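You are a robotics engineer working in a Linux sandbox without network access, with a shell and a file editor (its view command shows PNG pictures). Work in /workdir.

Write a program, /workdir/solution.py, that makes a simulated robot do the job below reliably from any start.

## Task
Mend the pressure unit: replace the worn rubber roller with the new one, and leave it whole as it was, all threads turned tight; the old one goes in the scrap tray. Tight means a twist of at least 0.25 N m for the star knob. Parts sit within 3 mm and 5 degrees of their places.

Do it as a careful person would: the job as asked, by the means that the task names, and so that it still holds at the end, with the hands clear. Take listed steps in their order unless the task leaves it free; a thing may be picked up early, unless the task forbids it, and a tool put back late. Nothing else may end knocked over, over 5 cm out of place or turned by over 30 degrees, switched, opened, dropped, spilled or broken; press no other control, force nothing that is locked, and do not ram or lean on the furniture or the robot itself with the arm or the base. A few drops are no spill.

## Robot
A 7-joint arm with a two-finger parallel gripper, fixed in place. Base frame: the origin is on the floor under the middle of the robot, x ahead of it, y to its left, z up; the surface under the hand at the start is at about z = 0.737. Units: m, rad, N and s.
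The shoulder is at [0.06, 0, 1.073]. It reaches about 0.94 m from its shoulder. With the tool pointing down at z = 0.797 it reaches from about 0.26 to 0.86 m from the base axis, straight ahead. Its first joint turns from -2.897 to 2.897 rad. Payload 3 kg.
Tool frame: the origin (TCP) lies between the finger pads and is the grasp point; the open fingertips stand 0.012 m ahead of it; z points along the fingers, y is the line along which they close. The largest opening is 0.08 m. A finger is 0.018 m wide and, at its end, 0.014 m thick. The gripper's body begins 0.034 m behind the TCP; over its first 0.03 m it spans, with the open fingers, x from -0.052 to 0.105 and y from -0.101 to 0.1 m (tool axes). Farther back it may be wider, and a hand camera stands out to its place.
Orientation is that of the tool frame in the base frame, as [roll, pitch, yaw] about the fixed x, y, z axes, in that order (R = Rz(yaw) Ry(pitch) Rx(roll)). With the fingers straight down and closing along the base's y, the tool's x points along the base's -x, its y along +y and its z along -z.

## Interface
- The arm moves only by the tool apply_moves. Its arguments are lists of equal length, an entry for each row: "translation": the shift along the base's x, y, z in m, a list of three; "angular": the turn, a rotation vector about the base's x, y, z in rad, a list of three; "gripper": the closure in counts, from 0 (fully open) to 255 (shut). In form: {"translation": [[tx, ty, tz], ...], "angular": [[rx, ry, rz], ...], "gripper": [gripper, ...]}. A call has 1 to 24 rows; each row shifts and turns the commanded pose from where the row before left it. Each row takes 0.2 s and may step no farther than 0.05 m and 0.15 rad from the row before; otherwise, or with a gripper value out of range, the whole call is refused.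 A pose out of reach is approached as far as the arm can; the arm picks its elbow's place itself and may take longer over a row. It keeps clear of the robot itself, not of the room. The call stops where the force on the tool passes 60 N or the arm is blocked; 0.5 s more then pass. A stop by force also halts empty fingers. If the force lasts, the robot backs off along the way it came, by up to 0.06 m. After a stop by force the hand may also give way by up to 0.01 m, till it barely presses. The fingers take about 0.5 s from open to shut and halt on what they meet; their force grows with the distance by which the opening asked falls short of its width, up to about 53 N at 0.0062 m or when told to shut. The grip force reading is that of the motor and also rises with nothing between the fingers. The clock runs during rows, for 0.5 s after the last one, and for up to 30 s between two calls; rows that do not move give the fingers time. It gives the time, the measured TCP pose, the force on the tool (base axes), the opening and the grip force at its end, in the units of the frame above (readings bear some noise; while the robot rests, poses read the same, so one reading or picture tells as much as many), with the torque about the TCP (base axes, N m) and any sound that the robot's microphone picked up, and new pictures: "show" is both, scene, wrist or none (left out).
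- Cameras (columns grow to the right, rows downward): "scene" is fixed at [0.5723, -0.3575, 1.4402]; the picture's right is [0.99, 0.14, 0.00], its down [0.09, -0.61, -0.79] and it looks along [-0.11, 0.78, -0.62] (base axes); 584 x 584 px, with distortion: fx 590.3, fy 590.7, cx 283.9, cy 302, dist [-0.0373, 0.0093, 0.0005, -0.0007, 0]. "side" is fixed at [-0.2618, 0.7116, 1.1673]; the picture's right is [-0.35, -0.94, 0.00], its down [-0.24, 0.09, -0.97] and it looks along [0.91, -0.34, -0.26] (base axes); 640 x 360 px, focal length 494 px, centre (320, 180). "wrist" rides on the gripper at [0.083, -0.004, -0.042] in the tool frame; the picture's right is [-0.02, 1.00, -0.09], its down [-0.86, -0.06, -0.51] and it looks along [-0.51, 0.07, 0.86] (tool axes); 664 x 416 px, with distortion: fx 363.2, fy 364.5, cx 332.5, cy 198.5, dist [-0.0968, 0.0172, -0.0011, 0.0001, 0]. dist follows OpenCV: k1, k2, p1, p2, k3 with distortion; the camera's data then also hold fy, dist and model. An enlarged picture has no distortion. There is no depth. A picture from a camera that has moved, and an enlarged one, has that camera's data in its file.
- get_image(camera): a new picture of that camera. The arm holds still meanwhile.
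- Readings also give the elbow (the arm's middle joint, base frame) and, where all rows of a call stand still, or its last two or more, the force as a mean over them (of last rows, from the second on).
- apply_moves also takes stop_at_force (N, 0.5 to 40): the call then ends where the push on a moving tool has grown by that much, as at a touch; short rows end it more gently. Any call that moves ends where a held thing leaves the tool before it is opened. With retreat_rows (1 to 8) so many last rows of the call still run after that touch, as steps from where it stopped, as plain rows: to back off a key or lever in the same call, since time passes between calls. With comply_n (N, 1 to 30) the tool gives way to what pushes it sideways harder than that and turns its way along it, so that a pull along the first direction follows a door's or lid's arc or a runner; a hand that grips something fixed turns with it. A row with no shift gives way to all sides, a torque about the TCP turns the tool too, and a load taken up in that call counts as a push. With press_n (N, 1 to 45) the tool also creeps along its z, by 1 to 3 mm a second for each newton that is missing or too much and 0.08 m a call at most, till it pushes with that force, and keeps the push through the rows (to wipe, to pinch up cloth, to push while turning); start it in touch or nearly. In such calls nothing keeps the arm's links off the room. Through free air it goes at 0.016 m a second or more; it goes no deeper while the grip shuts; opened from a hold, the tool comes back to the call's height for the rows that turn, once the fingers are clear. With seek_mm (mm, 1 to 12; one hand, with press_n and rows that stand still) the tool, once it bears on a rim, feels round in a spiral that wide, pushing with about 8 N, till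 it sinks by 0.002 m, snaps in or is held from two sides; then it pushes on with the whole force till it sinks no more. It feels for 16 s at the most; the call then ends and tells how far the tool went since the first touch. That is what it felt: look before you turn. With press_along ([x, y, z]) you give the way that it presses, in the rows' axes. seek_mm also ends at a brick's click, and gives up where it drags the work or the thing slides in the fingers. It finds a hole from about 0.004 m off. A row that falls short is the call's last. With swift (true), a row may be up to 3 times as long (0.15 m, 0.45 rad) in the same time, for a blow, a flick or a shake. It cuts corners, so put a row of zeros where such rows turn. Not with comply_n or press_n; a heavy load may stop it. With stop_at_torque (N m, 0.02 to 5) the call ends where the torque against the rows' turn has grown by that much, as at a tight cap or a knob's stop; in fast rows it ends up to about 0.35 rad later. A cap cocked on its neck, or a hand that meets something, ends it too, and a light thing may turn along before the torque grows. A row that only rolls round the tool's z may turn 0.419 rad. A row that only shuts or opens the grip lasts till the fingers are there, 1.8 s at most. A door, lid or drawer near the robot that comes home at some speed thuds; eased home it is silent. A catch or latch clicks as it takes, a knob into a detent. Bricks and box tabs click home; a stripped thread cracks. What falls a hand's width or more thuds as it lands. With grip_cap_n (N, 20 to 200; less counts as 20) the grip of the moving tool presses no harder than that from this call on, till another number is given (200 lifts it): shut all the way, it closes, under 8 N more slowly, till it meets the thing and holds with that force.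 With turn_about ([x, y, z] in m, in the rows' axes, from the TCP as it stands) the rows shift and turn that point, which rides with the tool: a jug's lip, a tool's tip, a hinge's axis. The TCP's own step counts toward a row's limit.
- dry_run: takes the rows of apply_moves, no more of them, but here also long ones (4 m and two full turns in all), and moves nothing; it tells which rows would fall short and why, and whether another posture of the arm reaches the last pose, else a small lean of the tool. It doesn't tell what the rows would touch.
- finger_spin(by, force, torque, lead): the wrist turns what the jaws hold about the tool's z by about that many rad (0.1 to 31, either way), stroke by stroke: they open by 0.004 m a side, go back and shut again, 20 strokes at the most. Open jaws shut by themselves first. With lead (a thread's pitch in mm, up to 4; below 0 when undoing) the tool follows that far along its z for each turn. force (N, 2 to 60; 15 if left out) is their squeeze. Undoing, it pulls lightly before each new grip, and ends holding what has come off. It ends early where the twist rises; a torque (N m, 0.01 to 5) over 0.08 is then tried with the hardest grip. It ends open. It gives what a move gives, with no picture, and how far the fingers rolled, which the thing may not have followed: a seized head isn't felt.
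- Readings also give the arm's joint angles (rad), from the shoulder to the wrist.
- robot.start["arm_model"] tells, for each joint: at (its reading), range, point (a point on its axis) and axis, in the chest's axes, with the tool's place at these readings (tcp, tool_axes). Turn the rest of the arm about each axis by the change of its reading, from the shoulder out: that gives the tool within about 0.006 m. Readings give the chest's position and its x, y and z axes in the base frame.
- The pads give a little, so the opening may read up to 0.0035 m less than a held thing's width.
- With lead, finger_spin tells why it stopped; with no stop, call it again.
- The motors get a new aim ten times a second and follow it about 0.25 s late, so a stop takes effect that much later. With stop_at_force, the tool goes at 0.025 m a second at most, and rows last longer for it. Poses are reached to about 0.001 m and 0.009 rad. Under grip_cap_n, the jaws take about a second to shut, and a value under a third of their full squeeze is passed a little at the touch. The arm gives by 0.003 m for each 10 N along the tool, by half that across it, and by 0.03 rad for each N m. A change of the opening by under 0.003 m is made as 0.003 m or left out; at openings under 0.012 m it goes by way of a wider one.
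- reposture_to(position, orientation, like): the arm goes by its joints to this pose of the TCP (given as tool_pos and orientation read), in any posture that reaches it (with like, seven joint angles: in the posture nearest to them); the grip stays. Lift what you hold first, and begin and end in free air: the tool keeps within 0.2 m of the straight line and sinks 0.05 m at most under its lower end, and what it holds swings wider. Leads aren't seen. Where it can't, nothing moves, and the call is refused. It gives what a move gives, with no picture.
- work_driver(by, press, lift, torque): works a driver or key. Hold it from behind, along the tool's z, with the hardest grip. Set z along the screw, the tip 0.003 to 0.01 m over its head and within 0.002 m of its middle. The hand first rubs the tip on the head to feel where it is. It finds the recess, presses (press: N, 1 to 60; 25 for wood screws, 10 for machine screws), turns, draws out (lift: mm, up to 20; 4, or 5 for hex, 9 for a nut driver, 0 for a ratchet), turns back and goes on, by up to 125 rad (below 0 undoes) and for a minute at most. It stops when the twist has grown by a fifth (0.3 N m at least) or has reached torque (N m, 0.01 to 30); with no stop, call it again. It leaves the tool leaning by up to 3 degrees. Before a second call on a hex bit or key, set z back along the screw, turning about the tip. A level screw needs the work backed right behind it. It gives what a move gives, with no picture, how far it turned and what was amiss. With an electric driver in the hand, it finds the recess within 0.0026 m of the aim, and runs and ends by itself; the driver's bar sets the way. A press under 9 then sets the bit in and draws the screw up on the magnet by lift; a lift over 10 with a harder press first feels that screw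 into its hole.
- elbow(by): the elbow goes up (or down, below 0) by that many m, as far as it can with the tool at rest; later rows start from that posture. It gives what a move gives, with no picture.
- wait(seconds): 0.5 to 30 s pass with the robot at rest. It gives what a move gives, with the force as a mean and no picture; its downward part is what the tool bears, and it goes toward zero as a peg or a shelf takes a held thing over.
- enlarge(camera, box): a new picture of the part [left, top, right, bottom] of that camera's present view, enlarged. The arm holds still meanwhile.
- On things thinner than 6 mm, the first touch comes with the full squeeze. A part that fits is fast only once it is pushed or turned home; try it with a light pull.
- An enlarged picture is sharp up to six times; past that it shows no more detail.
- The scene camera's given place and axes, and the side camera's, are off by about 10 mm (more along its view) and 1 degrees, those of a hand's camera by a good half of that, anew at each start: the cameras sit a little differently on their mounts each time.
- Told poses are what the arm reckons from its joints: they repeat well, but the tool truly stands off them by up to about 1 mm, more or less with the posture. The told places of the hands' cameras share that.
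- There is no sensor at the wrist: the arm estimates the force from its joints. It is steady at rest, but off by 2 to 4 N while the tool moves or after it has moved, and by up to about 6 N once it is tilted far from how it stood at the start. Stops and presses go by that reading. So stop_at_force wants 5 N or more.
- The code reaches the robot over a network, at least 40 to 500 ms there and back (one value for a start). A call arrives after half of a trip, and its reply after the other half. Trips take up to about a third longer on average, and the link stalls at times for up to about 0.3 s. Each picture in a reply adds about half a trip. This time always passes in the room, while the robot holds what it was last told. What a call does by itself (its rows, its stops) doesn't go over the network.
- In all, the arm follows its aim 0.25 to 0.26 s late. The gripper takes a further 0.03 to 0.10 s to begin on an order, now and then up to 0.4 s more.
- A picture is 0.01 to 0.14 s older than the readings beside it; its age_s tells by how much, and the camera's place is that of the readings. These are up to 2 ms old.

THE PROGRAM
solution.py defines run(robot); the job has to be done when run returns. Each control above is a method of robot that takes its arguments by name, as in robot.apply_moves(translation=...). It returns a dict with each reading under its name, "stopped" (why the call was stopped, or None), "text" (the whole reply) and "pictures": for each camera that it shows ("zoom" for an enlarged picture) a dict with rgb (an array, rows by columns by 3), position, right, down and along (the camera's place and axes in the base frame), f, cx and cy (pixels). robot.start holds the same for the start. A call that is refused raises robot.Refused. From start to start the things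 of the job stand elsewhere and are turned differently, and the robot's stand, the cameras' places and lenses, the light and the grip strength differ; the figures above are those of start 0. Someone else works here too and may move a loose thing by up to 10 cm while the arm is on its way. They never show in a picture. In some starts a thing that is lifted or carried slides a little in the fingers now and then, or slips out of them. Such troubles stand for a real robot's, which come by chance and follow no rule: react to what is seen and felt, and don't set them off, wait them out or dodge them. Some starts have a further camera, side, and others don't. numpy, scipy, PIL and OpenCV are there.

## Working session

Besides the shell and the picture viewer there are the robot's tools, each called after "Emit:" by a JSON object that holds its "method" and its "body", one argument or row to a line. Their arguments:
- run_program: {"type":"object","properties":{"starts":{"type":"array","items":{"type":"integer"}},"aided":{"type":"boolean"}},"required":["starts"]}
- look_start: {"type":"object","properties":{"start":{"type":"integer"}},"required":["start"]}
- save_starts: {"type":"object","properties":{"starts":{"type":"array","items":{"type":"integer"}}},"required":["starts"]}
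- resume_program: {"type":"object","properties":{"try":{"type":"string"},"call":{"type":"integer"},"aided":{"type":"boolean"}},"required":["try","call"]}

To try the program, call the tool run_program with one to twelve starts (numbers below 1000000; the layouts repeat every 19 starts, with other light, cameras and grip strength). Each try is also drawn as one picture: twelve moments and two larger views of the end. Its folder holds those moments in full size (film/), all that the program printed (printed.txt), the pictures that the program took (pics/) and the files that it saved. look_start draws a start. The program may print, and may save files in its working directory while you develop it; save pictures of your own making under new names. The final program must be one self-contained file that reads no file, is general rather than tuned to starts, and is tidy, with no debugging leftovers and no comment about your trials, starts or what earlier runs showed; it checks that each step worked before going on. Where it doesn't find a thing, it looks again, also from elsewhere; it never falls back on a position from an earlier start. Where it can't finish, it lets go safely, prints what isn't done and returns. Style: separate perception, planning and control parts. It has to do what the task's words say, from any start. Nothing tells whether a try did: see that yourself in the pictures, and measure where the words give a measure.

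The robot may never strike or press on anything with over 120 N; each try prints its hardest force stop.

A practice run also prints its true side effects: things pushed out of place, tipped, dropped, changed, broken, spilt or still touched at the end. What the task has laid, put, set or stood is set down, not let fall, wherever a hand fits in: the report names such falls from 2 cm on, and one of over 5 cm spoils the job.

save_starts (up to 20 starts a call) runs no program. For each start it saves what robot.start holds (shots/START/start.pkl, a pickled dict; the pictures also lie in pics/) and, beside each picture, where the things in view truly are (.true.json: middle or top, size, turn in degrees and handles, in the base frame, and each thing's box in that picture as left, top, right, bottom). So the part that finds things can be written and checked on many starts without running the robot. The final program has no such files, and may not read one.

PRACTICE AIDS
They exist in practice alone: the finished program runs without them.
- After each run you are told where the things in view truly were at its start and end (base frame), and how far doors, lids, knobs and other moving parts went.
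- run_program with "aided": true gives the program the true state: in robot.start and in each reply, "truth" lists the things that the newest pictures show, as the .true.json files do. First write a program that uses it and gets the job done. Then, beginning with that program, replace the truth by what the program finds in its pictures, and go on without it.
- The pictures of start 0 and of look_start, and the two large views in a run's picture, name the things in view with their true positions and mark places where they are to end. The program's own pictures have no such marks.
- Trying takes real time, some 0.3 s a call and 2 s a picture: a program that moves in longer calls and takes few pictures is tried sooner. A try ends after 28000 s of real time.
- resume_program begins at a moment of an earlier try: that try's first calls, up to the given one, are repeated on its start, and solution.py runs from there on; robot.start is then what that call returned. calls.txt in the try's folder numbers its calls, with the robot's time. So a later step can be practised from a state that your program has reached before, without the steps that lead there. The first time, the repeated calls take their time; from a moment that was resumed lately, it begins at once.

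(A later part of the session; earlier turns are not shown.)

```bash
cd /workdir && wc -l src/*.py && cat src/a_head.py src/b_geom.py src/c_things.py
```

```text
   23 src/a_head.py
  246 src/b_geom.py
   98 src/c_things.py
  225 src/d_view.py
  201 src/e_world.py
  200 src/f_plan.py
   71 src/g_arm.py
  367 src/h_job.py
 1431 total
"""Mend the pressure unit: swap its worn rubber roller for the new one and build it up again.

The file has five parts: geometry, perception, planning, control and the job itself.
Things are found by fitting their outlines to the pictures of the wrist camera.
"""
from dataclasses import dataclass, replace
from functools import cached_property, lru_cache
from itertools import product

import cv2
import numpy as np
from scipy.optimize import least_squares
from scipy.spatial import ConvexHull
from scipy.spatial.transform import Rotation

MM = 0.001
X, Y, Z = np.eye(3)


class Trouble(Exception):
    """A step did not work out; it may be tried again after a new look."""


# ====================================================================== geometry

def spin(vector):
    return Rotation.from_rotvec(vector).as_matrix()


def spin_of(matrix):
    return Rotation.from_matrix(matrix).as_rotvec()


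def norm(vector):
    return float(np.linalg.norm(vector))


def normalised(vectors):
    return vectors / np.maximum(np.linalg.norm(vectors, axis=-1, keepdims=True), 1e-12)


def wrap(angle, period=2 * np.pi):
    return (angle + period / 2) % period - period / 2


def heading(vector):
    return float(np.arctan2(vector[1], vector[0]))


def level(angle):
    return np.array([np.cos(angle), np.sin(angle), 0.0])


def at_height(point, z):
    return np.array([point[0], point[1], z])


@dataclass(frozen=True, eq=False)
class Pose:
    """A frame: its origin p and its axes, the columns of R."""
    p: np.ndarray
    R: np.ndarray

    def __matmul__(self, other):
        return Pose(self.p + self.R @ other.p, self.R @ other.R)

    def inverse(self):
        return Pose(-self.R.T @ self.p, self.R.T)

    def outward(self, points):
        return np.asarray(points) @ self.R.T + self.p

    def inward(self, points):
        return (np.asarray(points) - self.p) @ self.R

    def shifted(self, by):
        return Pose(self.p + by, self.R)

    def lifted_to(self, z):
        return Pose(at_height(self.p, z), self.R)

    def turned(self, vector, about=None):
        about = self.p if about is None else about
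        turn = spin(vector)
        return Pose(about + turn @ (self.p - about), turn @ self.R)

    @property
    def yaw(self):
        return heading(self.R[:, 0])


ORIGIN = Pose(np.zeros(3), np.eye(3))


class Shape:
    """Edge samples (point, tangent, the normals of both faces) and convex blocks that fill the solid.

    A sharp edge shows whenever one of its faces does, a smooth one only as a silhouette.
    """

    def __init__(self, edges=np.zeros((0, 4, 3)), sharp=np.zeros(0, bool), blocks=()):
        self.edges, self.sharp, self.blocks = edges, sharp, list(blocks)

    def __add__(self, other):
        return Shape(np.concatenate([self.edges, other.edges]), np.concatenate([self.sharp, other.sharp]),
                     self.blocks + other.blocks)

    def placed(self, mm=(0, 0, 0), R=np.eye(3)):
        pose = Pose(np.array(mm) * MM, R)
        edges = self.edges @ R.T
        edges[:, 0] += pose.p
        return Shape(edges, self.sharp, [pose.outward(block) for block in self.blocks])

    @cached_property
    def planes(self):
        return [np.unique(ConvexHull(block).equations.round(6), axis=0) for block in self.blocks]

    @cached_property
    def corners(self):
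        return np.concatenate(self.blocks)

    @cached_property
    def skin(self):
        """Points along the edges, thinned out to one in about 5 mm."""
        points = np.concatenate([self.corners, self.edges[:, 0]])
        points = points[np.argsort(-points[:, 2], kind="stable")]
        return points[np.unique(np.round(points / (5 * MM)), axis=0, return_index=True)[1]]


def loft(rings, heights, spacing=2.5, creases=True, blocks=None):
    """The solid through counter-clockwise rings at rising heights, all in mm."""
    v = np.array([np.c_[ring, np.full(len(ring), z)] for ring, z in zip(rings, heights)], float) * MM
    ahead = np.roll(v, -1, axis=1)
    sides = normalised(np.cross(ahead[:-1] - v[:-1], v[1:] - v[:-1]))
    caps = np.tile(Z, (1, v.shape[1], 1))
    faces = np.concatenate([-caps, sides, caps])
    around = np.stack([v, ahead, faces[:-1], faces[1:]], 2).reshape(-1, 4, 3)
    upward = np.stack([v[:-1], v[1:], sides, np.roll(sides, 1, axis=1)], 2).reshape(-1, 4, 3)
    edges = []
    for a, b, n1, n2 in np.concatenate([around, upward]):
        count = max(1, round(norm(b - a) / (spacing * MM)))
        edges += [(a + (b - a) * (k + 0.5) / count, normalised(b - a), n1, n2) for k in range(count)]
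    edges = np.array(edges)
    sharp = creases & (np.sum(edges[:, 2] * edges[:, 3], 1) < 0.5)
    groups = [slice(None, None, 2 if v.shape[1] > 20 else 1)] if blocks is None else blocks
    return Shape(edges, sharp, [v[:, group].reshape(-1, 3) for group in groups])


def circle(radius, count=48):
    angles = np.arange(count) * 2 * np.pi / count
    return np.c_[radius * np.cos(angles), radius * np.sin(angles)]


def rectangle(length, width):
    return np.array([[-1, -1], [1, -1], [1, 1], [-1, 1]]) * [length / 2, width / 2]


def box(length, width, low, high, spacing=2.5):
    return loft([rectangle(length, width)] * 2, [low, high], spacing)


def cylinder(radius, low, high, chamfer=0.0, count=48):
    if not chamfer:
        return loft([circle(radius, count)] * 2, [low, high])
    radii = [radius - chamfer, radius, radius, radius - chamfer]
    return loft([circle(r, count) for r in radii], [low, low + chamfer, high - chamfer, high])


def ring_mark(radius, z, facing, count=20):
    """A circle drawn on a flat face, such as the rim of a hole."""
    ring = np.c_[circle(radius, count), np.zeros(count)]
    normals = np.tile(facing * Z, (count, 1))
    return Shape(np.stack([(ring + z * Z) * MM, normalised(np.cross(Z, ring)), normals, normals], 1), np.ones(count, bool))


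def bore(radius, low, high, x=0.0, count=20):
    return (ring_mark(radius, low, -1, count) + ring_mark(radius, high, 1, count)).placed((x, 0, 0))


def block(x, y, z):
    """A box between these limits (mm) that only takes up room and shows no edges."""
    return Shape(blocks=[np.array([[a, b, c] for a in x for b in y for c in z]) * MM])


@dataclass(frozen=True, eq=False)
class Body:
    """A shape at a pose and scale."""
    shape: Shape
    pose: Pose
    scale: float = 1.0

    def at(self, pose):
        return replace(self, pose=pose)

    @cached_property
    def corners(self):
        return self.pose.outward(self.shape.corners * self.scale)

    @property
    def top(self):
        return float(self.corners[:, 2].max())

    @property
    def foot(self):
        return float(self.corners[:, 2].min())

    @property
    def middle(self):
        corners = self.shape.corners
        return self.pose.outward((corners.min(0) + corners.max(0)) / 2 * self.scale)

    @property
    def size(self):
        return float(np.ptp(self.shape.corners, axis=0).max() * self.scale)

    @property
    def tilt(self):
        return float(np.arccos(np.clip(self.pose.R[2, 2], -1, 1)))

    @cached_property
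    def skin(self):
        return self.pose.outward(self.shape.skin * self.scale)

    @cached_property
    def bounds(self):
        return self.corners.min(0), self.corners.max(0)

    def resting_on(self, z):
        return self.at(self.pose.shifted((z - self.foot) * Z))

    def outline(self, eye):
        """Points and tangents of the edges that face the eye."""
        edges = self.shape.edges
        sight = self.pose.inward(eye) / self.scale - edges[:, 0]
        first, second = np.sum(sight * edges[:, 2], 1) > 0, np.sum(sight * edges[:, 3], 1) > 0
        shown = (first != second) | (first & self.shape.sharp)
        return self.pose.outward(edges[shown, 0] * self.scale), edges[shown, 1] @ self.pose.R.T

    def hides(self, points, eye):
        """Which points lie behind or inside this body, seen from the eye."""
        start = self.pose.inward(points) / self.scale
        ray = self.pose.inward(eye) / self.scale - start
        hidden = np.zeros(len(points), bool)
        for planes in self.shape.planes:
            out = start @ planes[:, :3].T + planes[:, 3] + 0.1 * MM
            rate = ray @ planes[:, :3].T
            cut = -out / np.where(np.abs(rate) < 1e-12, 1e-12, rate)
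            enter = np.where(rate <= -1e-12, cut, 0).max(1).clip(0)
            leave = np.where(rate > -1e-12, cut, 1).min(1).clip(max=1)
            hidden |= enter < leave
        return hidden

    def distance(self, points):
        """About how far each point is from this body; below zero inside it."""
        local = self.pose.inward(points) / self.scale
        return self.scale * np.min([(local @ p[:, :3].T + p[:, 3]).max(1) for p in self.shape.planes], axis=0)

    def gap(self, other, enough):
        """The clearance between two bodies, counted up to `enough`."""
        for first, second in ((self, other), (other, self)):
            low, high = first.bounds
            if np.any(second.bounds[0] > high + abs(enough)) or np.any(second.bounds[1] < low - abs(enough)):
                break
            near = np.all((second.skin > low - abs(enough)) & (second.skin < high + abs(enough)), axis=1)
            if near.any():
                enough = min(enough, float(first.distance(second.skin[near]).min()))
        return enough


# ====================================================================== the things
# Nominal measures in mm; each shape has its origin in the middle of its foot and its length along x.

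STUDS, STUD_TOP = (-98, 98), 100
AXLES, AXLE_TOP = (-52, 8, 56), 81
THREAD = 7.7
TRAY_RIM, TRAY_WALL = 30, 4

UNIT, TRAY, LEAFLET = "unit", "scrap tray", "leaflet"
KNOBS = ("first star knob", "second star knob")
GUARD, BRIDGE, COLLAR, WORN, NEW = "finger guard", "bridge plate", "collar", "worn roller", "new roller"


def base_shape(rubber_axle):
    shape = loft([rectangle(235.2, 96.7), rectangle(238, 99.5), rectangle(238, 99.5), rectangle(235.2, 96.7)],
                 [0, 1.4, 14.8, 16.2], spacing=4)
    for x in STUDS:
        shape += (cylinder(10, 16, 72, 0.8, 32) + cylinder(3.7, 72, STUD_TOP, 1.2, 20)).placed((x, 0, 0))
    for x in AXLES:
        shape += cylinder(5.9, 19, AXLE_TOP, 1.2, 20).placed((x, 0, 0))
        if x != rubber_axle:
            shape += cylinder(18, 19, 71, 1.0).placed((x, 0, 0))
    return shape


def knob_shape():
    count = 72
    star = (17.4 + 1.4 * np.cos(np.arange(count) * 12 * np.pi / count))[:, None] * circle(1, count)
    lobes = [[(tip + side) % count for tip in (12 * k, 12 * k + 36) for side in (-2, 0, 2)] for k in range(3)]
    head = loft([star, star, 0.79 * star], [16, 26, 29], creases=False, blocks=lobes + [slice(6, None, 12)])
    return head + cylinder(9.8, 0, 16, count=32)


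def guard_shape():
    section = np.array([[-23.5, 0], [-20.5, 0], [-20.5, 15], [20.5, 15], [20.5, 0], [23.5, 0], [23.5, 18], [-23.5, 18]])
    walls = [[0, 1, 2, 7], [2, 3, 6, 7], [3, 4, 5, 6]]
    channel = loft([section] * 2, [-115.5, 115.5], spacing=3, blocks=walls).placed(R=np.c_[Y, Z, X])
    return sum((bore(4.2, 15, 18, x) for x in STUDS), channel)


def bridge_shape():
    holes = [bore(3.85, 0, 12, x) for x in STUDS] + [bore(6.16, 0, 12, x) for x in AXLES]
    return sum(holes, box(226, 36, 0, 12, spacing=3))


def tray_shape(length, width):
    shape = box(length, width, 0, TRAY_WALL, spacing=5)
    for side in (-0.5, 0.5):
        shape += box(length, TRAY_WALL, 0, TRAY_RIM, spacing=5).placed((0, side * (width - TRAY_WALL), 0))
        shape += box(TRAY_WALL, width, 0, TRAY_RIM, spacing=5).placed((side * (length - TRAY_WALL), 0, 0))
    return shape


def leaflet_shape():
    return box(423, 2, 0, 300, spacing=6).placed(R=spin(-0.52 * X))


@dataclass(frozen=True)
class Part:
    """A part that can be taken off the unit."""
    shape: Shape
    colour: str
    width: float        # between the fingers
    grip: float         # height of the grasp over its foot
    seat: float         # height of its foot over the table when it is fitted
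    entry: float        # the same where it just meets the top of its pin
    symmetry: float     # the turn about its z after which it looks the same; 0 if it is round
    tips: tuple         # the rolls about its x in which it can also come to rest
    long: bool = False


ROLLER = cylinder(27, 0, 38, 1.0) + bore(11.1, 0, 38)
PARTS = {
    **dict.fromkeys(KNOBS, Part(knob_shape(), "dark", 37.6, 24, 87, STUD_TOP, np.pi / 3, (1.06, np.pi / 2, np.pi))),
    GUARD: Part(guard_shape(), "yellow", 47, 16, 69, STUD_TOP - 15, np.pi, (np.pi / 2, np.pi), long=True),
    BRIDGE: Part(bridge_shape(), "any", 36, 12, 72, STUD_TOP, 2 * np.pi, (np.pi / 2,), long=True),
    COLLAR: Part(cylinder(14, 0, 14, 1.0) + bore(7.1, 0, 14), "yellow", 28, 14, 57, AXLE_TOP, 0, (np.pi / 2,)),
    WORN: Part(ROLLER, "dark", 54, 34, 19, AXLE_TOP, 0, (np.pi / 2,)),
    NEW: Part(ROLLER, "red", 54, 34, 19, AXLE_TOP, 0, (np.pi / 2,)),
}


def seat_place(name, rubber_axle):
    """Where the foot of a fitted part is in the unit's frame, in mm."""
    along = STUDS[KNOBS.index(name)] if name in KNOBS else 0 if PARTS[name].long else rubber_axle
    return np.array([along, 0, PARTS[name].seat])


@lru_cache(maxsize=None)
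def unit_shape(rubber_axle, fitted):
    """The unit with these parts on it. Knobs only take up room, as their turn and height vary."""
    shape = base_shape(rubber_axle)
    for name in sorted(fitted):
        part = PARTS[name].shape.placed(seat_place(name, rubber_axle))
        shape += Shape(blocks=part.blocks) if name in KNOBS else part
    return shape
```

```bash
cd /workdir && cat src/d_view.py
```

```text
# ====================================================================== perception

def vivid(colours):
    """The same brightness with twice the colour contrast."""
    return 2 * colours - colours.mean(-1, keepdims=True)


class View:
    """A picture with its camera model. `cover` holds bodies that block the sight, such as the hand."""

    def __init__(self, picture, mount=ORIGIN, cover=(), neutral=None):
        axes = np.column_stack([picture[key] for key in ("right", "down", "along")])
        self.told = Pose(np.array(picture["position"], float), spin(spin_of(axes)))
        self.pose = self.told @ mount
        self.cover = list(cover)
        self.focal = np.array([picture["f"], picture.get("fy", picture["f"])])
        self.centre = np.array([picture["cx"], picture["cy"]]) - 0.5
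        self.distortion = np.array(picture.get("dist", np.zeros(5)), float)
        self.rgb = picture["rgb"]
        self.light = cv2.GaussianBlur(self.rgb.astype(np.float32), (0, 0), 0.7) + 25
        self.log = np.log(self.light)
        self.tone = vivid(self.log)
        self.middle_tone = np.median(self.log[::4, ::4], axis=(0, 1))
        self.neutral = self.middle_tone if neutral is None else neutral

    def project(self, points, pose=None):
        local = (pose or self.pose).inward(points)
        x, y = np.moveaxis((local[..., :2] / np.maximum(local[..., 2:], MM)).clip(-1.6, 1.6), -1, 0)
        k1, k2, p1, p2, k3 = self.distortion
        r2 = x * x + y * y
        gain = 1 + r2 * (k1 + r2 * (k2 + r2 * k3))
        bent = [x * gain + 2 * p1 * x * y + p2 * (r2 + 2 * x * x), y * gain + p1 * (r2 + 2 * y * y) + 2 * p2 * x * y]
        return np.stack(bent, -1) * self.focal + self.centre

    def on_plane(self, pixels, z):
        """Where the rays through these pixels meet the level plane at height z."""
        flat = ((np.asarray(pixels, float) - self.centre) / self.focal).reshape(-1, 1, 2)
        flat = cv2.undistortPoints(flat, np.eye(3), self.distortion)[:, 0]
        rays = np.c_[flat, np.ones(len(flat))] @ self.pose.R.T
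        return self.pose.p + rays * ((z - self.pose.p[2]) / np.minimum(rays[:, 2:], -0.01))

    def pixel_size(self, point):
        return max(self.pose.inward(point)[2], 0.03) / self.focal[0]

    def frames(self, pixels, margin=3):
        return np.all((pixels > margin) & (pixels < np.array(self.rgb.shape[1::-1]) - 1 - margin), axis=-1)

    def sees(self, points, others):
        seen = self.frames(self.project(points))
        for body in [*others, *self.cover]:
            seen[seen] = ~body.hides(points[seen], self.pose.p)
        return seen

    def read(self, image, pixels, *layer):
        column, row = np.moveaxis(np.rint(pixels).astype(int), -1, 0)
        return image[(row.clip(0, image.shape[0] - 1), column.clip(0, image.shape[1] - 1), *layer)]

    def outline(self, body, others):
        """The body's visible edge points, their pixels and the edges' normals in the picture."""
        points, tangents = body.outline(self.pose.p)
        seen = self.sees(points, [body, *others])
        pixels = self.project(points[seen])
        along = normalised(self.project(points[seen] + 0.1 * MM * tangents[seen]) - pixels)
        return points[seen], pixels, np.c_[-along[:, 1], along[:, 0]]

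    @cached_property
    def slopes(self):
        """How fast the tone changes at each pixel, in eight directions."""
        across, down = (cv2.Sobel(self.tone, cv2.CV_32F, *order) / 8 for order in ((1, 0), (0, 1)))
        angles = (np.arange(8) * np.pi / 8).astype(np.float32)
        return np.dstack([np.linalg.norm(np.cos(a) * across + np.sin(a) * down, axis=2) for a in angles])

    @cached_property
    def grain(self):
        return float(np.median(self.slopes[::4, ::4]))

    def certainty(self, slope):
        return np.clip((slope - 2 * self.grain) / (0.03 + 2 * self.grain), 0, 1)

    def edges_near(self, pixels, normals, reach):
        """How far along each normal the likeliest edge lies, and how certain it is."""
        steps = np.arange(-reach - 1.5, reach + 1.6, 0.5)
        line = pixels[:, None] + steps[:, None] * normals[:, None]
        aside = np.c_[normals[:, 1], -normals[:, 0]][:, None]
        light = np.mean([cv2.remap(self.light, (line + k * aside).astype(np.float32), None, cv2.INTER_CUBIC,
                                   borderMode=cv2.BORDER_REPLICATE) for k in (-1, 0, 1)], axis=0)
        slope = np.linalg.norm(vivid((light[:, 2:] - light[:, :-2]) / light.mean(1, keepdims=True)), axis=2)
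        before, peak, after, steps = slope[:, :-2], slope[:, 1:-1], slope[:, 2:], steps[2:-2]
        merit = ((peak >= before) & (peak > after)) * (np.minimum(peak, 0.15) + 0.1 * peak)
        best = np.arange(len(pixels)), np.argmax(merit * np.exp(-(steps / reach) ** 2), axis=1)
        bend = np.maximum(2 * peak[best] - before[best] - after[best], 1e-6)
        offsets = steps[best[1]] + np.clip(0.25 * (after[best] - before[best]) / bend, -0.5, 0.5)
        return offsets, self.certainty(peak[best]) * (merit[best] > 0)

    def edge_maps(self, spread):
        """For eight directions, whether such an edge is within `spread` pixels; clutter counts less."""
        maps = self.certainty(self.slopes - np.roll(self.slopes, 4, axis=2))
        maps = cv2.dilate(maps, cv2.getStructuringElement(cv2.MORPH_ELLIPSE, (2 * spread + 1,) * 2))
        return cv2.blur(maps - 0.6 * maps.mean(2, keepdims=True), (spread | 1,) * 2)

    def coloured(self, colour):
        """The pixels of this colour, judged against the table's tone, `neutral`."""
        exposure = np.mean(self.middle_tone - self.neutral)
        red, green, blue = np.moveaxis(self.log - self.neutral - exposure, -1, 0)
        masks = {"red": red - green > 0.25, "blue": blue - red > 0.35, "dark": green < -0.25,
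                 "yellow": (green - blue > 0.12) & (red - green > -0.05) & (red - green < 1.5 * (green - blue))}
        return masks.get(colour, np.ones(red.shape, bool)).astype(np.uint8)


def freedoms(shifts=(), turns=(), growth=0.0):
    """The ways in which a body may change, as columns of (shift, turn, growth); length is likely size."""
    ways = [[*shift, 0, 0, 0, 0] for shift in shifts] + [[0, 0, 0, *turn, 0] for turn in turns]
    return np.array(ways + [[0] * 6 + [growth]]).T


SLIDING = freedoms([0.01 * X, 0.01 * Y], [0.1 * Z])
SLIDING_AND_SIZE = freedoms([0.01 * X, 0.01 * Y], [0.1 * Z], 0.03)
ANY_WAY = freedoms(0.01 * np.eye(3), 0.05 * np.eye(3))


def changed(body, change):
    return Body(body.shape, body.pose.turned(change[3:6]).shifted(change[:3]), body.scale * (1 + change[6]))


def edge_equations(view, body, others, reach):
    """Offsets from the outline to the picture's edges, their weights, and how body and camera act on them."""
    points, pixels, normals = view.outline(body, others)
    if len(points) == 0:
        return np.zeros(0), np.zeros(0), np.zeros((0, 7)), np.zeros((0, 6))
    pull = np.stack([np.sum((view.project(points + 1e-5 * axis) - pixels) * normals, 1) / 1e-5 for axis in (X, Y, Z)], 1)
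    lever = points - body.pose.p
    by_body = np.c_[pull, np.cross(lever, pull), np.sum(lever * pull, 1)]
    by_camera = -np.c_[pull @ view.pose.R, np.cross(points - view.pose.p, pull) @ view.pose.R]
    return *view.edges_near(pixels, normals, reach), by_body, by_camera


def robust_step(effects, offsets, weights, reach, so_far):
    """The step that best explains the offsets, heedless of outliers, with a weak pull back to the start."""
    step = np.zeros(len(so_far))
    for round_ in range(8):
        tolerance = max(0.4, 0.6 * reach * 0.7 ** round_)
        trust = weights / (1 + ((offsets - effects @ step) / tolerance) ** 2) ** 2
        step = np.linalg.solve(effects.T @ (effects * trust[:, None]) + 4 * np.eye(len(step)),
                               effects.T @ (trust * offsets) - 4 * so_far)
    return step


def fit(view, body, ways, others=(), reaches=(8, 5, 3, 2)):
    """The body, changed in the given ways till its outline lies on the picture's edges."""
    total = np.zeros(ways.shape[1])
    for reach in reaches:
        offsets, weights, by_body, _ = edge_equations(view, body, others, reach)
        step = robust_step(by_body @ ways, offsets, weights, reach, total)
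        body, total = changed(body, ways @ step), total + step
    return body


def support(view, body, others=()):
    """The share of the body's outline that lies on edges of the picture."""
    _, pixels, normals = view.outline(body, others)
    if len(pixels) < 20:
        return 0.0
    offsets, weights = view.edges_near(pixels, normals, 3)
    aligned = view.read(view.slopes, pixels, direction_of(normals)) > 0.8 * view.read(view.slopes, pixels).max(1)
    return float(np.mean(weights * aligned * (np.abs(offsets) < 1.2)))


def best_supported(view, bodies, others=()):
    return max(((support(view, body, others), body) for body in bodies), key=lambda entry: entry[0])


def direction_of(normals):
    return np.rint(np.arctan2(normals[:, 1], normals[:, 0]) * 8 / np.pi).astype(int) % 8


def colour_share(view, body, colour, others=()):
    """The share of the body's visible surface that shows this colour."""
    points = body.skin + 4 * MM * normalised(body.middle - body.skin)
    points = points[view.sees(points, others)]
    return float(view.read(view.coloured(colour), view.project(points)).mean()) if len(points) else 0.0


def likely_places(view, body, colour, radius, symmetry, others=(), count=5):
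    """The body, slid by up to `radius` and turned, at the places where its outline best matches edges."""
    pixel = view.pixel_size(body.middle)
    stride = max(min(body.size / 25, 0.01), 2.5 * pixel)
    maps = view.edge_maps(int(np.clip(round(0.7 * stride / pixel), 2, 15)))
    ticks = np.arange(-radius, radius + stride, stride)
    shifts = np.array([(x, y, 0) for x in ticks for y in ticks if np.hypot(x, y) <= radius])
    probes = view.project(at_height(body.middle, 0.25 * body.foot + 0.75 * body.top) + shifts)
    mask = cv2.morphologyEx(view.coloured(colour), cv2.MORPH_CLOSE, np.ones((int(0.025 / pixel) | 1,) * 2))
    shifts = shifts[view.frames(probes) & (view.read(mask, probes) > 0)]
    if len(shifts) == 0:
        return []
    tiles = np.unique(np.round(shifts / (0.25 * pixel * view.focal[0])), axis=0, return_inverse=True)[1].ravel()
    yaws = np.linspace(-symmetry / 2, symmetry / 2, max(1, round(symmetry * body.size / 2 / stride)), endpoint=False)
    found = []
    for tile, yaw in product(range(tiles.max() + 1), yaws):
        nearby = shifts[tiles == tile]
        trial = body.at(body.pose.turned(yaw * Z, body.middle).shifted(nearby.mean(0)))
        points, _, normals = view.outline(trial, ())
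        if len(points) >= 20:
            few = slice(None, None, len(points) // 120 + 1)
            pixels = view.project(points[few] + (nearby - nearby.mean(0))[:, None])
            scores = np.mean(view.read(maps, pixels, direction_of(normals[few])) * view.frames(pixels), axis=1)
            trial = trial.at(trial.pose.shifted(nearby[scores.argmax()] - nearby.mean(0)))
            found.append((scores.max(), trial))
    places = []
    for _, trial in sorted(found, key=lambda entry: -entry[0]):
        distinct = all(np.abs(trial.corners - place.corners).max() > 3 * stride for place in places)
        if distinct and all(other.distance(trial.middle[None])[0] > 0 for other in others):
            places.append(trial)
        if len(places) == count:
            break
    return places


def search(view, body, colour, radius, symmetry, others=(), ways=SLIDING):
    """Fitted candidates for the body within `radius` of where it is, as (support, body), the best first."""
    reach = int(np.clip(min(body.size / 25, 0.01) / view.pixel_size(body.middle), 5, 24))
    fitted = [fit(view, place, ways, others, (reach, reach, reach // 2 + 2, 4, 3, 2))
              for place in likely_places(view, body, colour, radius, symmetry, others)]
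    return sorted(((support(view, place, others), place) for place in fitted), key=lambda entry: -entry[0])
```

```bash
cd /workdir && cat src/e_world.py
```

```text
def calibrate(views, sightings, unit):
    """The wrist camera's true seat and the unit's pose and size, from its sighting in each view."""
    ways = freedoms(0.02 * np.eye(3), [0.1 * Z], 0.05)
    leeway = np.array([0.01] * 3 + [0.02] * 3)

    def moved(mount, by):
        return mount @ Pose((leeway * by)[:3], spin((leeway * by)[3:]))

    def misses(x):
        mount, skin = moved(ORIGIN, x[5:]), changed(unit, ways @ x[:5]).skin[::20]
        errors = [x]
        for view, sighting in zip(views, sightings):
            pixels = view.project(sighting.skin[::20])
            errors.append((view.project(skin, view.told @ mount) - pixels)[view.frames(pixels)].ravel())
        return np.concatenate(errors)

    total = least_squares(misses, np.zeros(11), loss="soft_l1").x
    unit, mount = changed(unit, ways @ total[:5]), moved(ORIGIN, total[5:])
    for reach in (6, 4, 3, 2, 2):
        for view in views:
            view.pose = view.told @ mount
        rows = zip(*(edge_equations(view, unit, (), reach) for view in views))
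        offsets, weights, by_body, by_camera = map(np.concatenate, rows)
        step = robust_step(np.c_[by_body @ ways, by_camera * leeway], offsets, weights, reach, total)
        unit, mount, total = changed(unit, ways @ step[:5]), moved(mount, step[5:]), total + step
    return mount, unit


def find_tray(view, table):
    """The blue tray, if it is in full view: its footprint is what its outline covers at foot and rim alike."""
    mask = cv2.morphologyEx(view.coloured("blue"), cv2.MORPH_OPEN, np.ones((3, 3)))
    mask = cv2.morphologyEx(mask, cv2.MORPH_CLOSE, np.ones((9, 9)))
    contours = cv2.findContours(mask, cv2.RETR_EXTERNAL, cv2.CHAIN_APPROX_SIMPLE)[0]
    for contour in sorted(contours, key=cv2.contourArea, reverse=True):
        if cv2.contourArea(contour) < 400 or not view.frames(contour[:, 0], margin=1).all():
            continue
        foot, rim = (cv2.convexHull((view.on_plane(contour[:, 0], z)[:, :2] / MM).astype(np.float32))
                     for z in (table, table + TRAY_RIM * MM))
        area, print_ = cv2.intersectConvexConvex(foot, rim)
        if area > 0:
            middle, sides, degrees = cv2.minAreaRect(print_)
            if 75 < min(sides) and max(sides) < 220 and area > 0.85 * np.prod(sides):
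                return Body(tray_shape(*sides), Pose(at_height(np.array(middle) * MM, table), spin(np.radians(degrees) * Z)))
    return None


def see_load(view, body, tool):
    """The held part as the picture shows it; between the pads it can only slide and pivot."""
    view.cover = view.cover[:1]
    ways = freedoms([3 * MM * tool.R[:, 0], 0.3 * MM * tool.R[:, 1], 3 * MM * tool.R[:, 2]], [0.05 * tool.R[:, 1], (0.01 if body.size > 0.1 else 0.3) * body.pose.R[:, 2]])
    if body.shape is PARTS[KNOBS[0]].shape:
        body = body.at(Pose(body.pose.p, best_supported(view, [fit(view, body.at(body.pose.turned(k * 0.35 * body.pose.R[:, 2])), ways, (), (12, 8, 5, 3, 2)) for k in range(3)])[1].pose.R))
    fits = [fit(view, body, ways, (), reaches) for reaches in ((4, 3, 2), (12, 8, 5, 3, 2), (30, 20, 12, 8, 5, 3, 2))]
    dlog('  * load', round(support(view, body), 2), [f'{q:.2f} {(b.pose.p - body.pose.p) @ tool.R * 1000} {np.degrees(spin_of(b.pose.R @ body.pose.R.T) @ tool.R)}' for q, b in [best_supported(view, fits)]])
    return body


def bare_table(view, around):
    """The pixels of the smooth, unbroken surface on which most of the points `around` lie."""
    fine, coarse = (cv2.GaussianBlur(view.tone, (0, 0), sigma) for sigma in (1.0, 3.0))
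    detail = cv2.GaussianBlur(np.linalg.norm(fine - coarse, axis=2), (0, 0), 1.5)
    busy = (detail > 0.003 + 2 * np.percentile(detail, 30)).astype(np.uint8)
    _, specks, stats, _ = cv2.connectedComponentsWithStats(busy)
    smooth = ((busy == 0) | (stats[:, 2:4].max(1) < 16)[specks]).astype(np.uint8)
    _, regions = cv2.connectedComponents(cv2.erode(smooth, np.ones((9, 9))))
    pixels = view.project(around)
    votes = np.bincount(view.read(regions, pixels[view.frames(pixels)]), minlength=2)[1:]
    return np.isin(regions, 1 + np.flatnonzero(votes > max(0.15 * votes.sum(), 5)))


class World:
    """What is known: where the things are, which parts are on the unit and where the table is bare."""

    SURE = 0.55

    def __init__(self):
        self.table = 0.74
        self.axle = AXLES[0]
        self.fitted = frozenset(PARTS) - {NEW}
        self.things = {}
        self.lost = set()
        self.bare_views = []

    @property
    def unit(self):
        return self.things[UNIT]

    @property
    def mm(self):
        """The true length of a nominal millimetre."""
        return MM * self.unit.scale

    def set_fitted(self, fitted):
        self.fitted = frozenset(fitted)
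        self.things[UNIT] = replace(self.unit, shape=unit_shape(self.axle, self.fitted))
        for name in self.fitted:
            self.things.pop(name, None)

    def seated(self, name):
        seat = Pose(seat_place(name, self.axle) * self.mm, np.eye(3))
        return Body(PARTS[name].shape, self.unit.pose @ seat, self.unit.scale)

    def body(self, name):
        return self.seated(name) if name in self.fitted else self.things[name]

    def besides(self, name=None):
        """All bodies but this one."""
        things = dict(self.things)
        if name in self.fitted:
            things[UNIT] = replace(self.unit, shape=unit_shape(self.axle, self.fitted - {name}))
        return [body for other, body in things.items() if other != name]

    def spot_unit(self, view, near, radius, ways=SLIDING_AND_SIZE):
        """The whole unit in a picture whose camera is only roughly known, either way round, or None."""
        model = Body(unit_shape(self.axle, self.fitted), Pose(at_height(near, self.table), np.eye(3)), 0.96)
        found = search(view, model, "any", radius, np.pi, ways=ways)
        return found[0][1] if found and found[0][0] > self.SURE else None

    def read_build(self, views):
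        """Settle which way round the unit stands and on which axle its rubber roller is."""
        def build(turn, axle):
            return Body(unit_shape(axle, self.fitted), self.unit.pose.turned(turn * Z), self.unit.scale)

        scores = {option: sum(support(view, build(*option)) for view in views) for option in product((0, np.pi), AXLES)}
        turn, self.axle = max(scores, key=scores.get)
        self.things[UNIT] = build(turn, self.axle)
        return scores

    def note_bare(self, view):
        ring = [self.unit.pose.outward([x, side * 0.09, 0]) for x in np.arange(-0.3, 0.3, 0.01) for side in (-1, 1)]
        ring = np.array(ring)[view.sees(np.array(ring), self.besides())]
        self.bare_views.append((view, bare_table(view, ring)))

    def is_table(self, points):
        """Which points were seen as bare table or lie right by a thing that stands on it."""
        known = [body.distance(points) < 0.05 for body in self.besides(LEAFLET)]
        for view, mask in self.bare_views:
            pixels = view.project(points)
            known.append(view.frames(pixels) & view.read(mask, pixels))
        return np.any(known, axis=0)

    def follow(self, name, view):
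        """Refine a thing's pose from where it is believed to be; tells whether it was there."""
        others = self.besides(name)
        if name == TRAY:
            return colour_share(view, self.things[TRAY], "blue", others) > 0.8
        fits = [fit(view, self.things[name], SLIDING, others, reaches) for reaches in ((4, 3, 2), (14, 10, 6, 3, 2))]
        quality, found = best_supported(view, fits, others)
        if self.convincing(name, view, quality, found):
            self.things[name] = found
        return self.things[name] is found

    def convincing(self, name, view, quality, body):
        colour = PARTS[name].colour if name in PARTS else "any"
        return quality > self.SURE and colour_share(view, body, colour, self.besides(name)) > 0.4

    def seek(self, name, view, near, radius):
        """Search the picture for a thing within `radius` of a place; tells whether it was found."""
        if name == TRAY:
            tray = find_tray(view, self.table)
            if tray:
                self.things[TRAY] = tray
            return tray is not None
        if name == UNIT:
            shape, colour, rests = self.unit.shape, "any", [(0, np.pi)]
        else:
            part = PARTS[name]
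            shape, colour, rests = part.shape, part.colour, [(0, part.symmetry)] + [(tip, 2 * np.pi) for tip in part.tips]
        yaw = self.things.get(name, self.unit).pose.yaw
        found = []
        for tip, symmetry in rests:
            model = Body(shape, Pose(near, spin(yaw * Z) @ spin(tip * X)), self.unit.scale)
            found += search(view, model.resting_on(self.table), colour, radius, symmetry, self.besides(name))
        for quality, body in sorted(found, key=lambda entry: -entry[0]):
            if self.convincing(name, view, quality, body):
                self.things[name] = body
                return True
        return False

    def seek_leaflet(self, views, bearing):
        """Find the leaflet, which faces the robot from behind the unit, so that the hand can keep off it."""
        model = Body(leaflet_shape(), Pose(self.unit.pose.p + 0.2 * level(bearing), spin((bearing - np.pi / 2) * Z)))
        found = [body for view in views for _, body in search(view, model, "any", 0.35, 2.0, [self.unit])]
        scores = [np.mean([support(view, fit(view, body, SLIDING, [self.unit]), [self.unit]) for view in views])
                  for body in found]
        if found and max(scores) > self.SURE:
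            self.things[LEAFLET] = found[int(np.argmax(scores))]
        return sorted(scores)[::-1]

    def height_on_pin(self, name, view):
        """How high above its seat the part is seen on its pin, or None if it isn't there."""
        part, seated, others = PARTS[name], self.seated(name), self.besides(name)
        ways = freedoms([0.2 * MM * X, 0.2 * MM * Y, 3 * MM * Z], [(0.002 if part.long else 0.3) * Z])
        heights = np.arange(0, part.entry - part.seat, 4) * self.mm
        yaws = np.arange(3) * part.symmetry / 3 if name in KNOBS else [0]
        fits = [fit(view, seated.at(seated.pose.shifted(height * Z).turned(yaw * Z)), ways, others, (5, 3, 2))
                for height, yaw in product(heights, yaws)]
        quality, found = best_supported(view, fits, others)
        return found.foot - seated.foot if self.convincing(name, view, quality, found) else None
```

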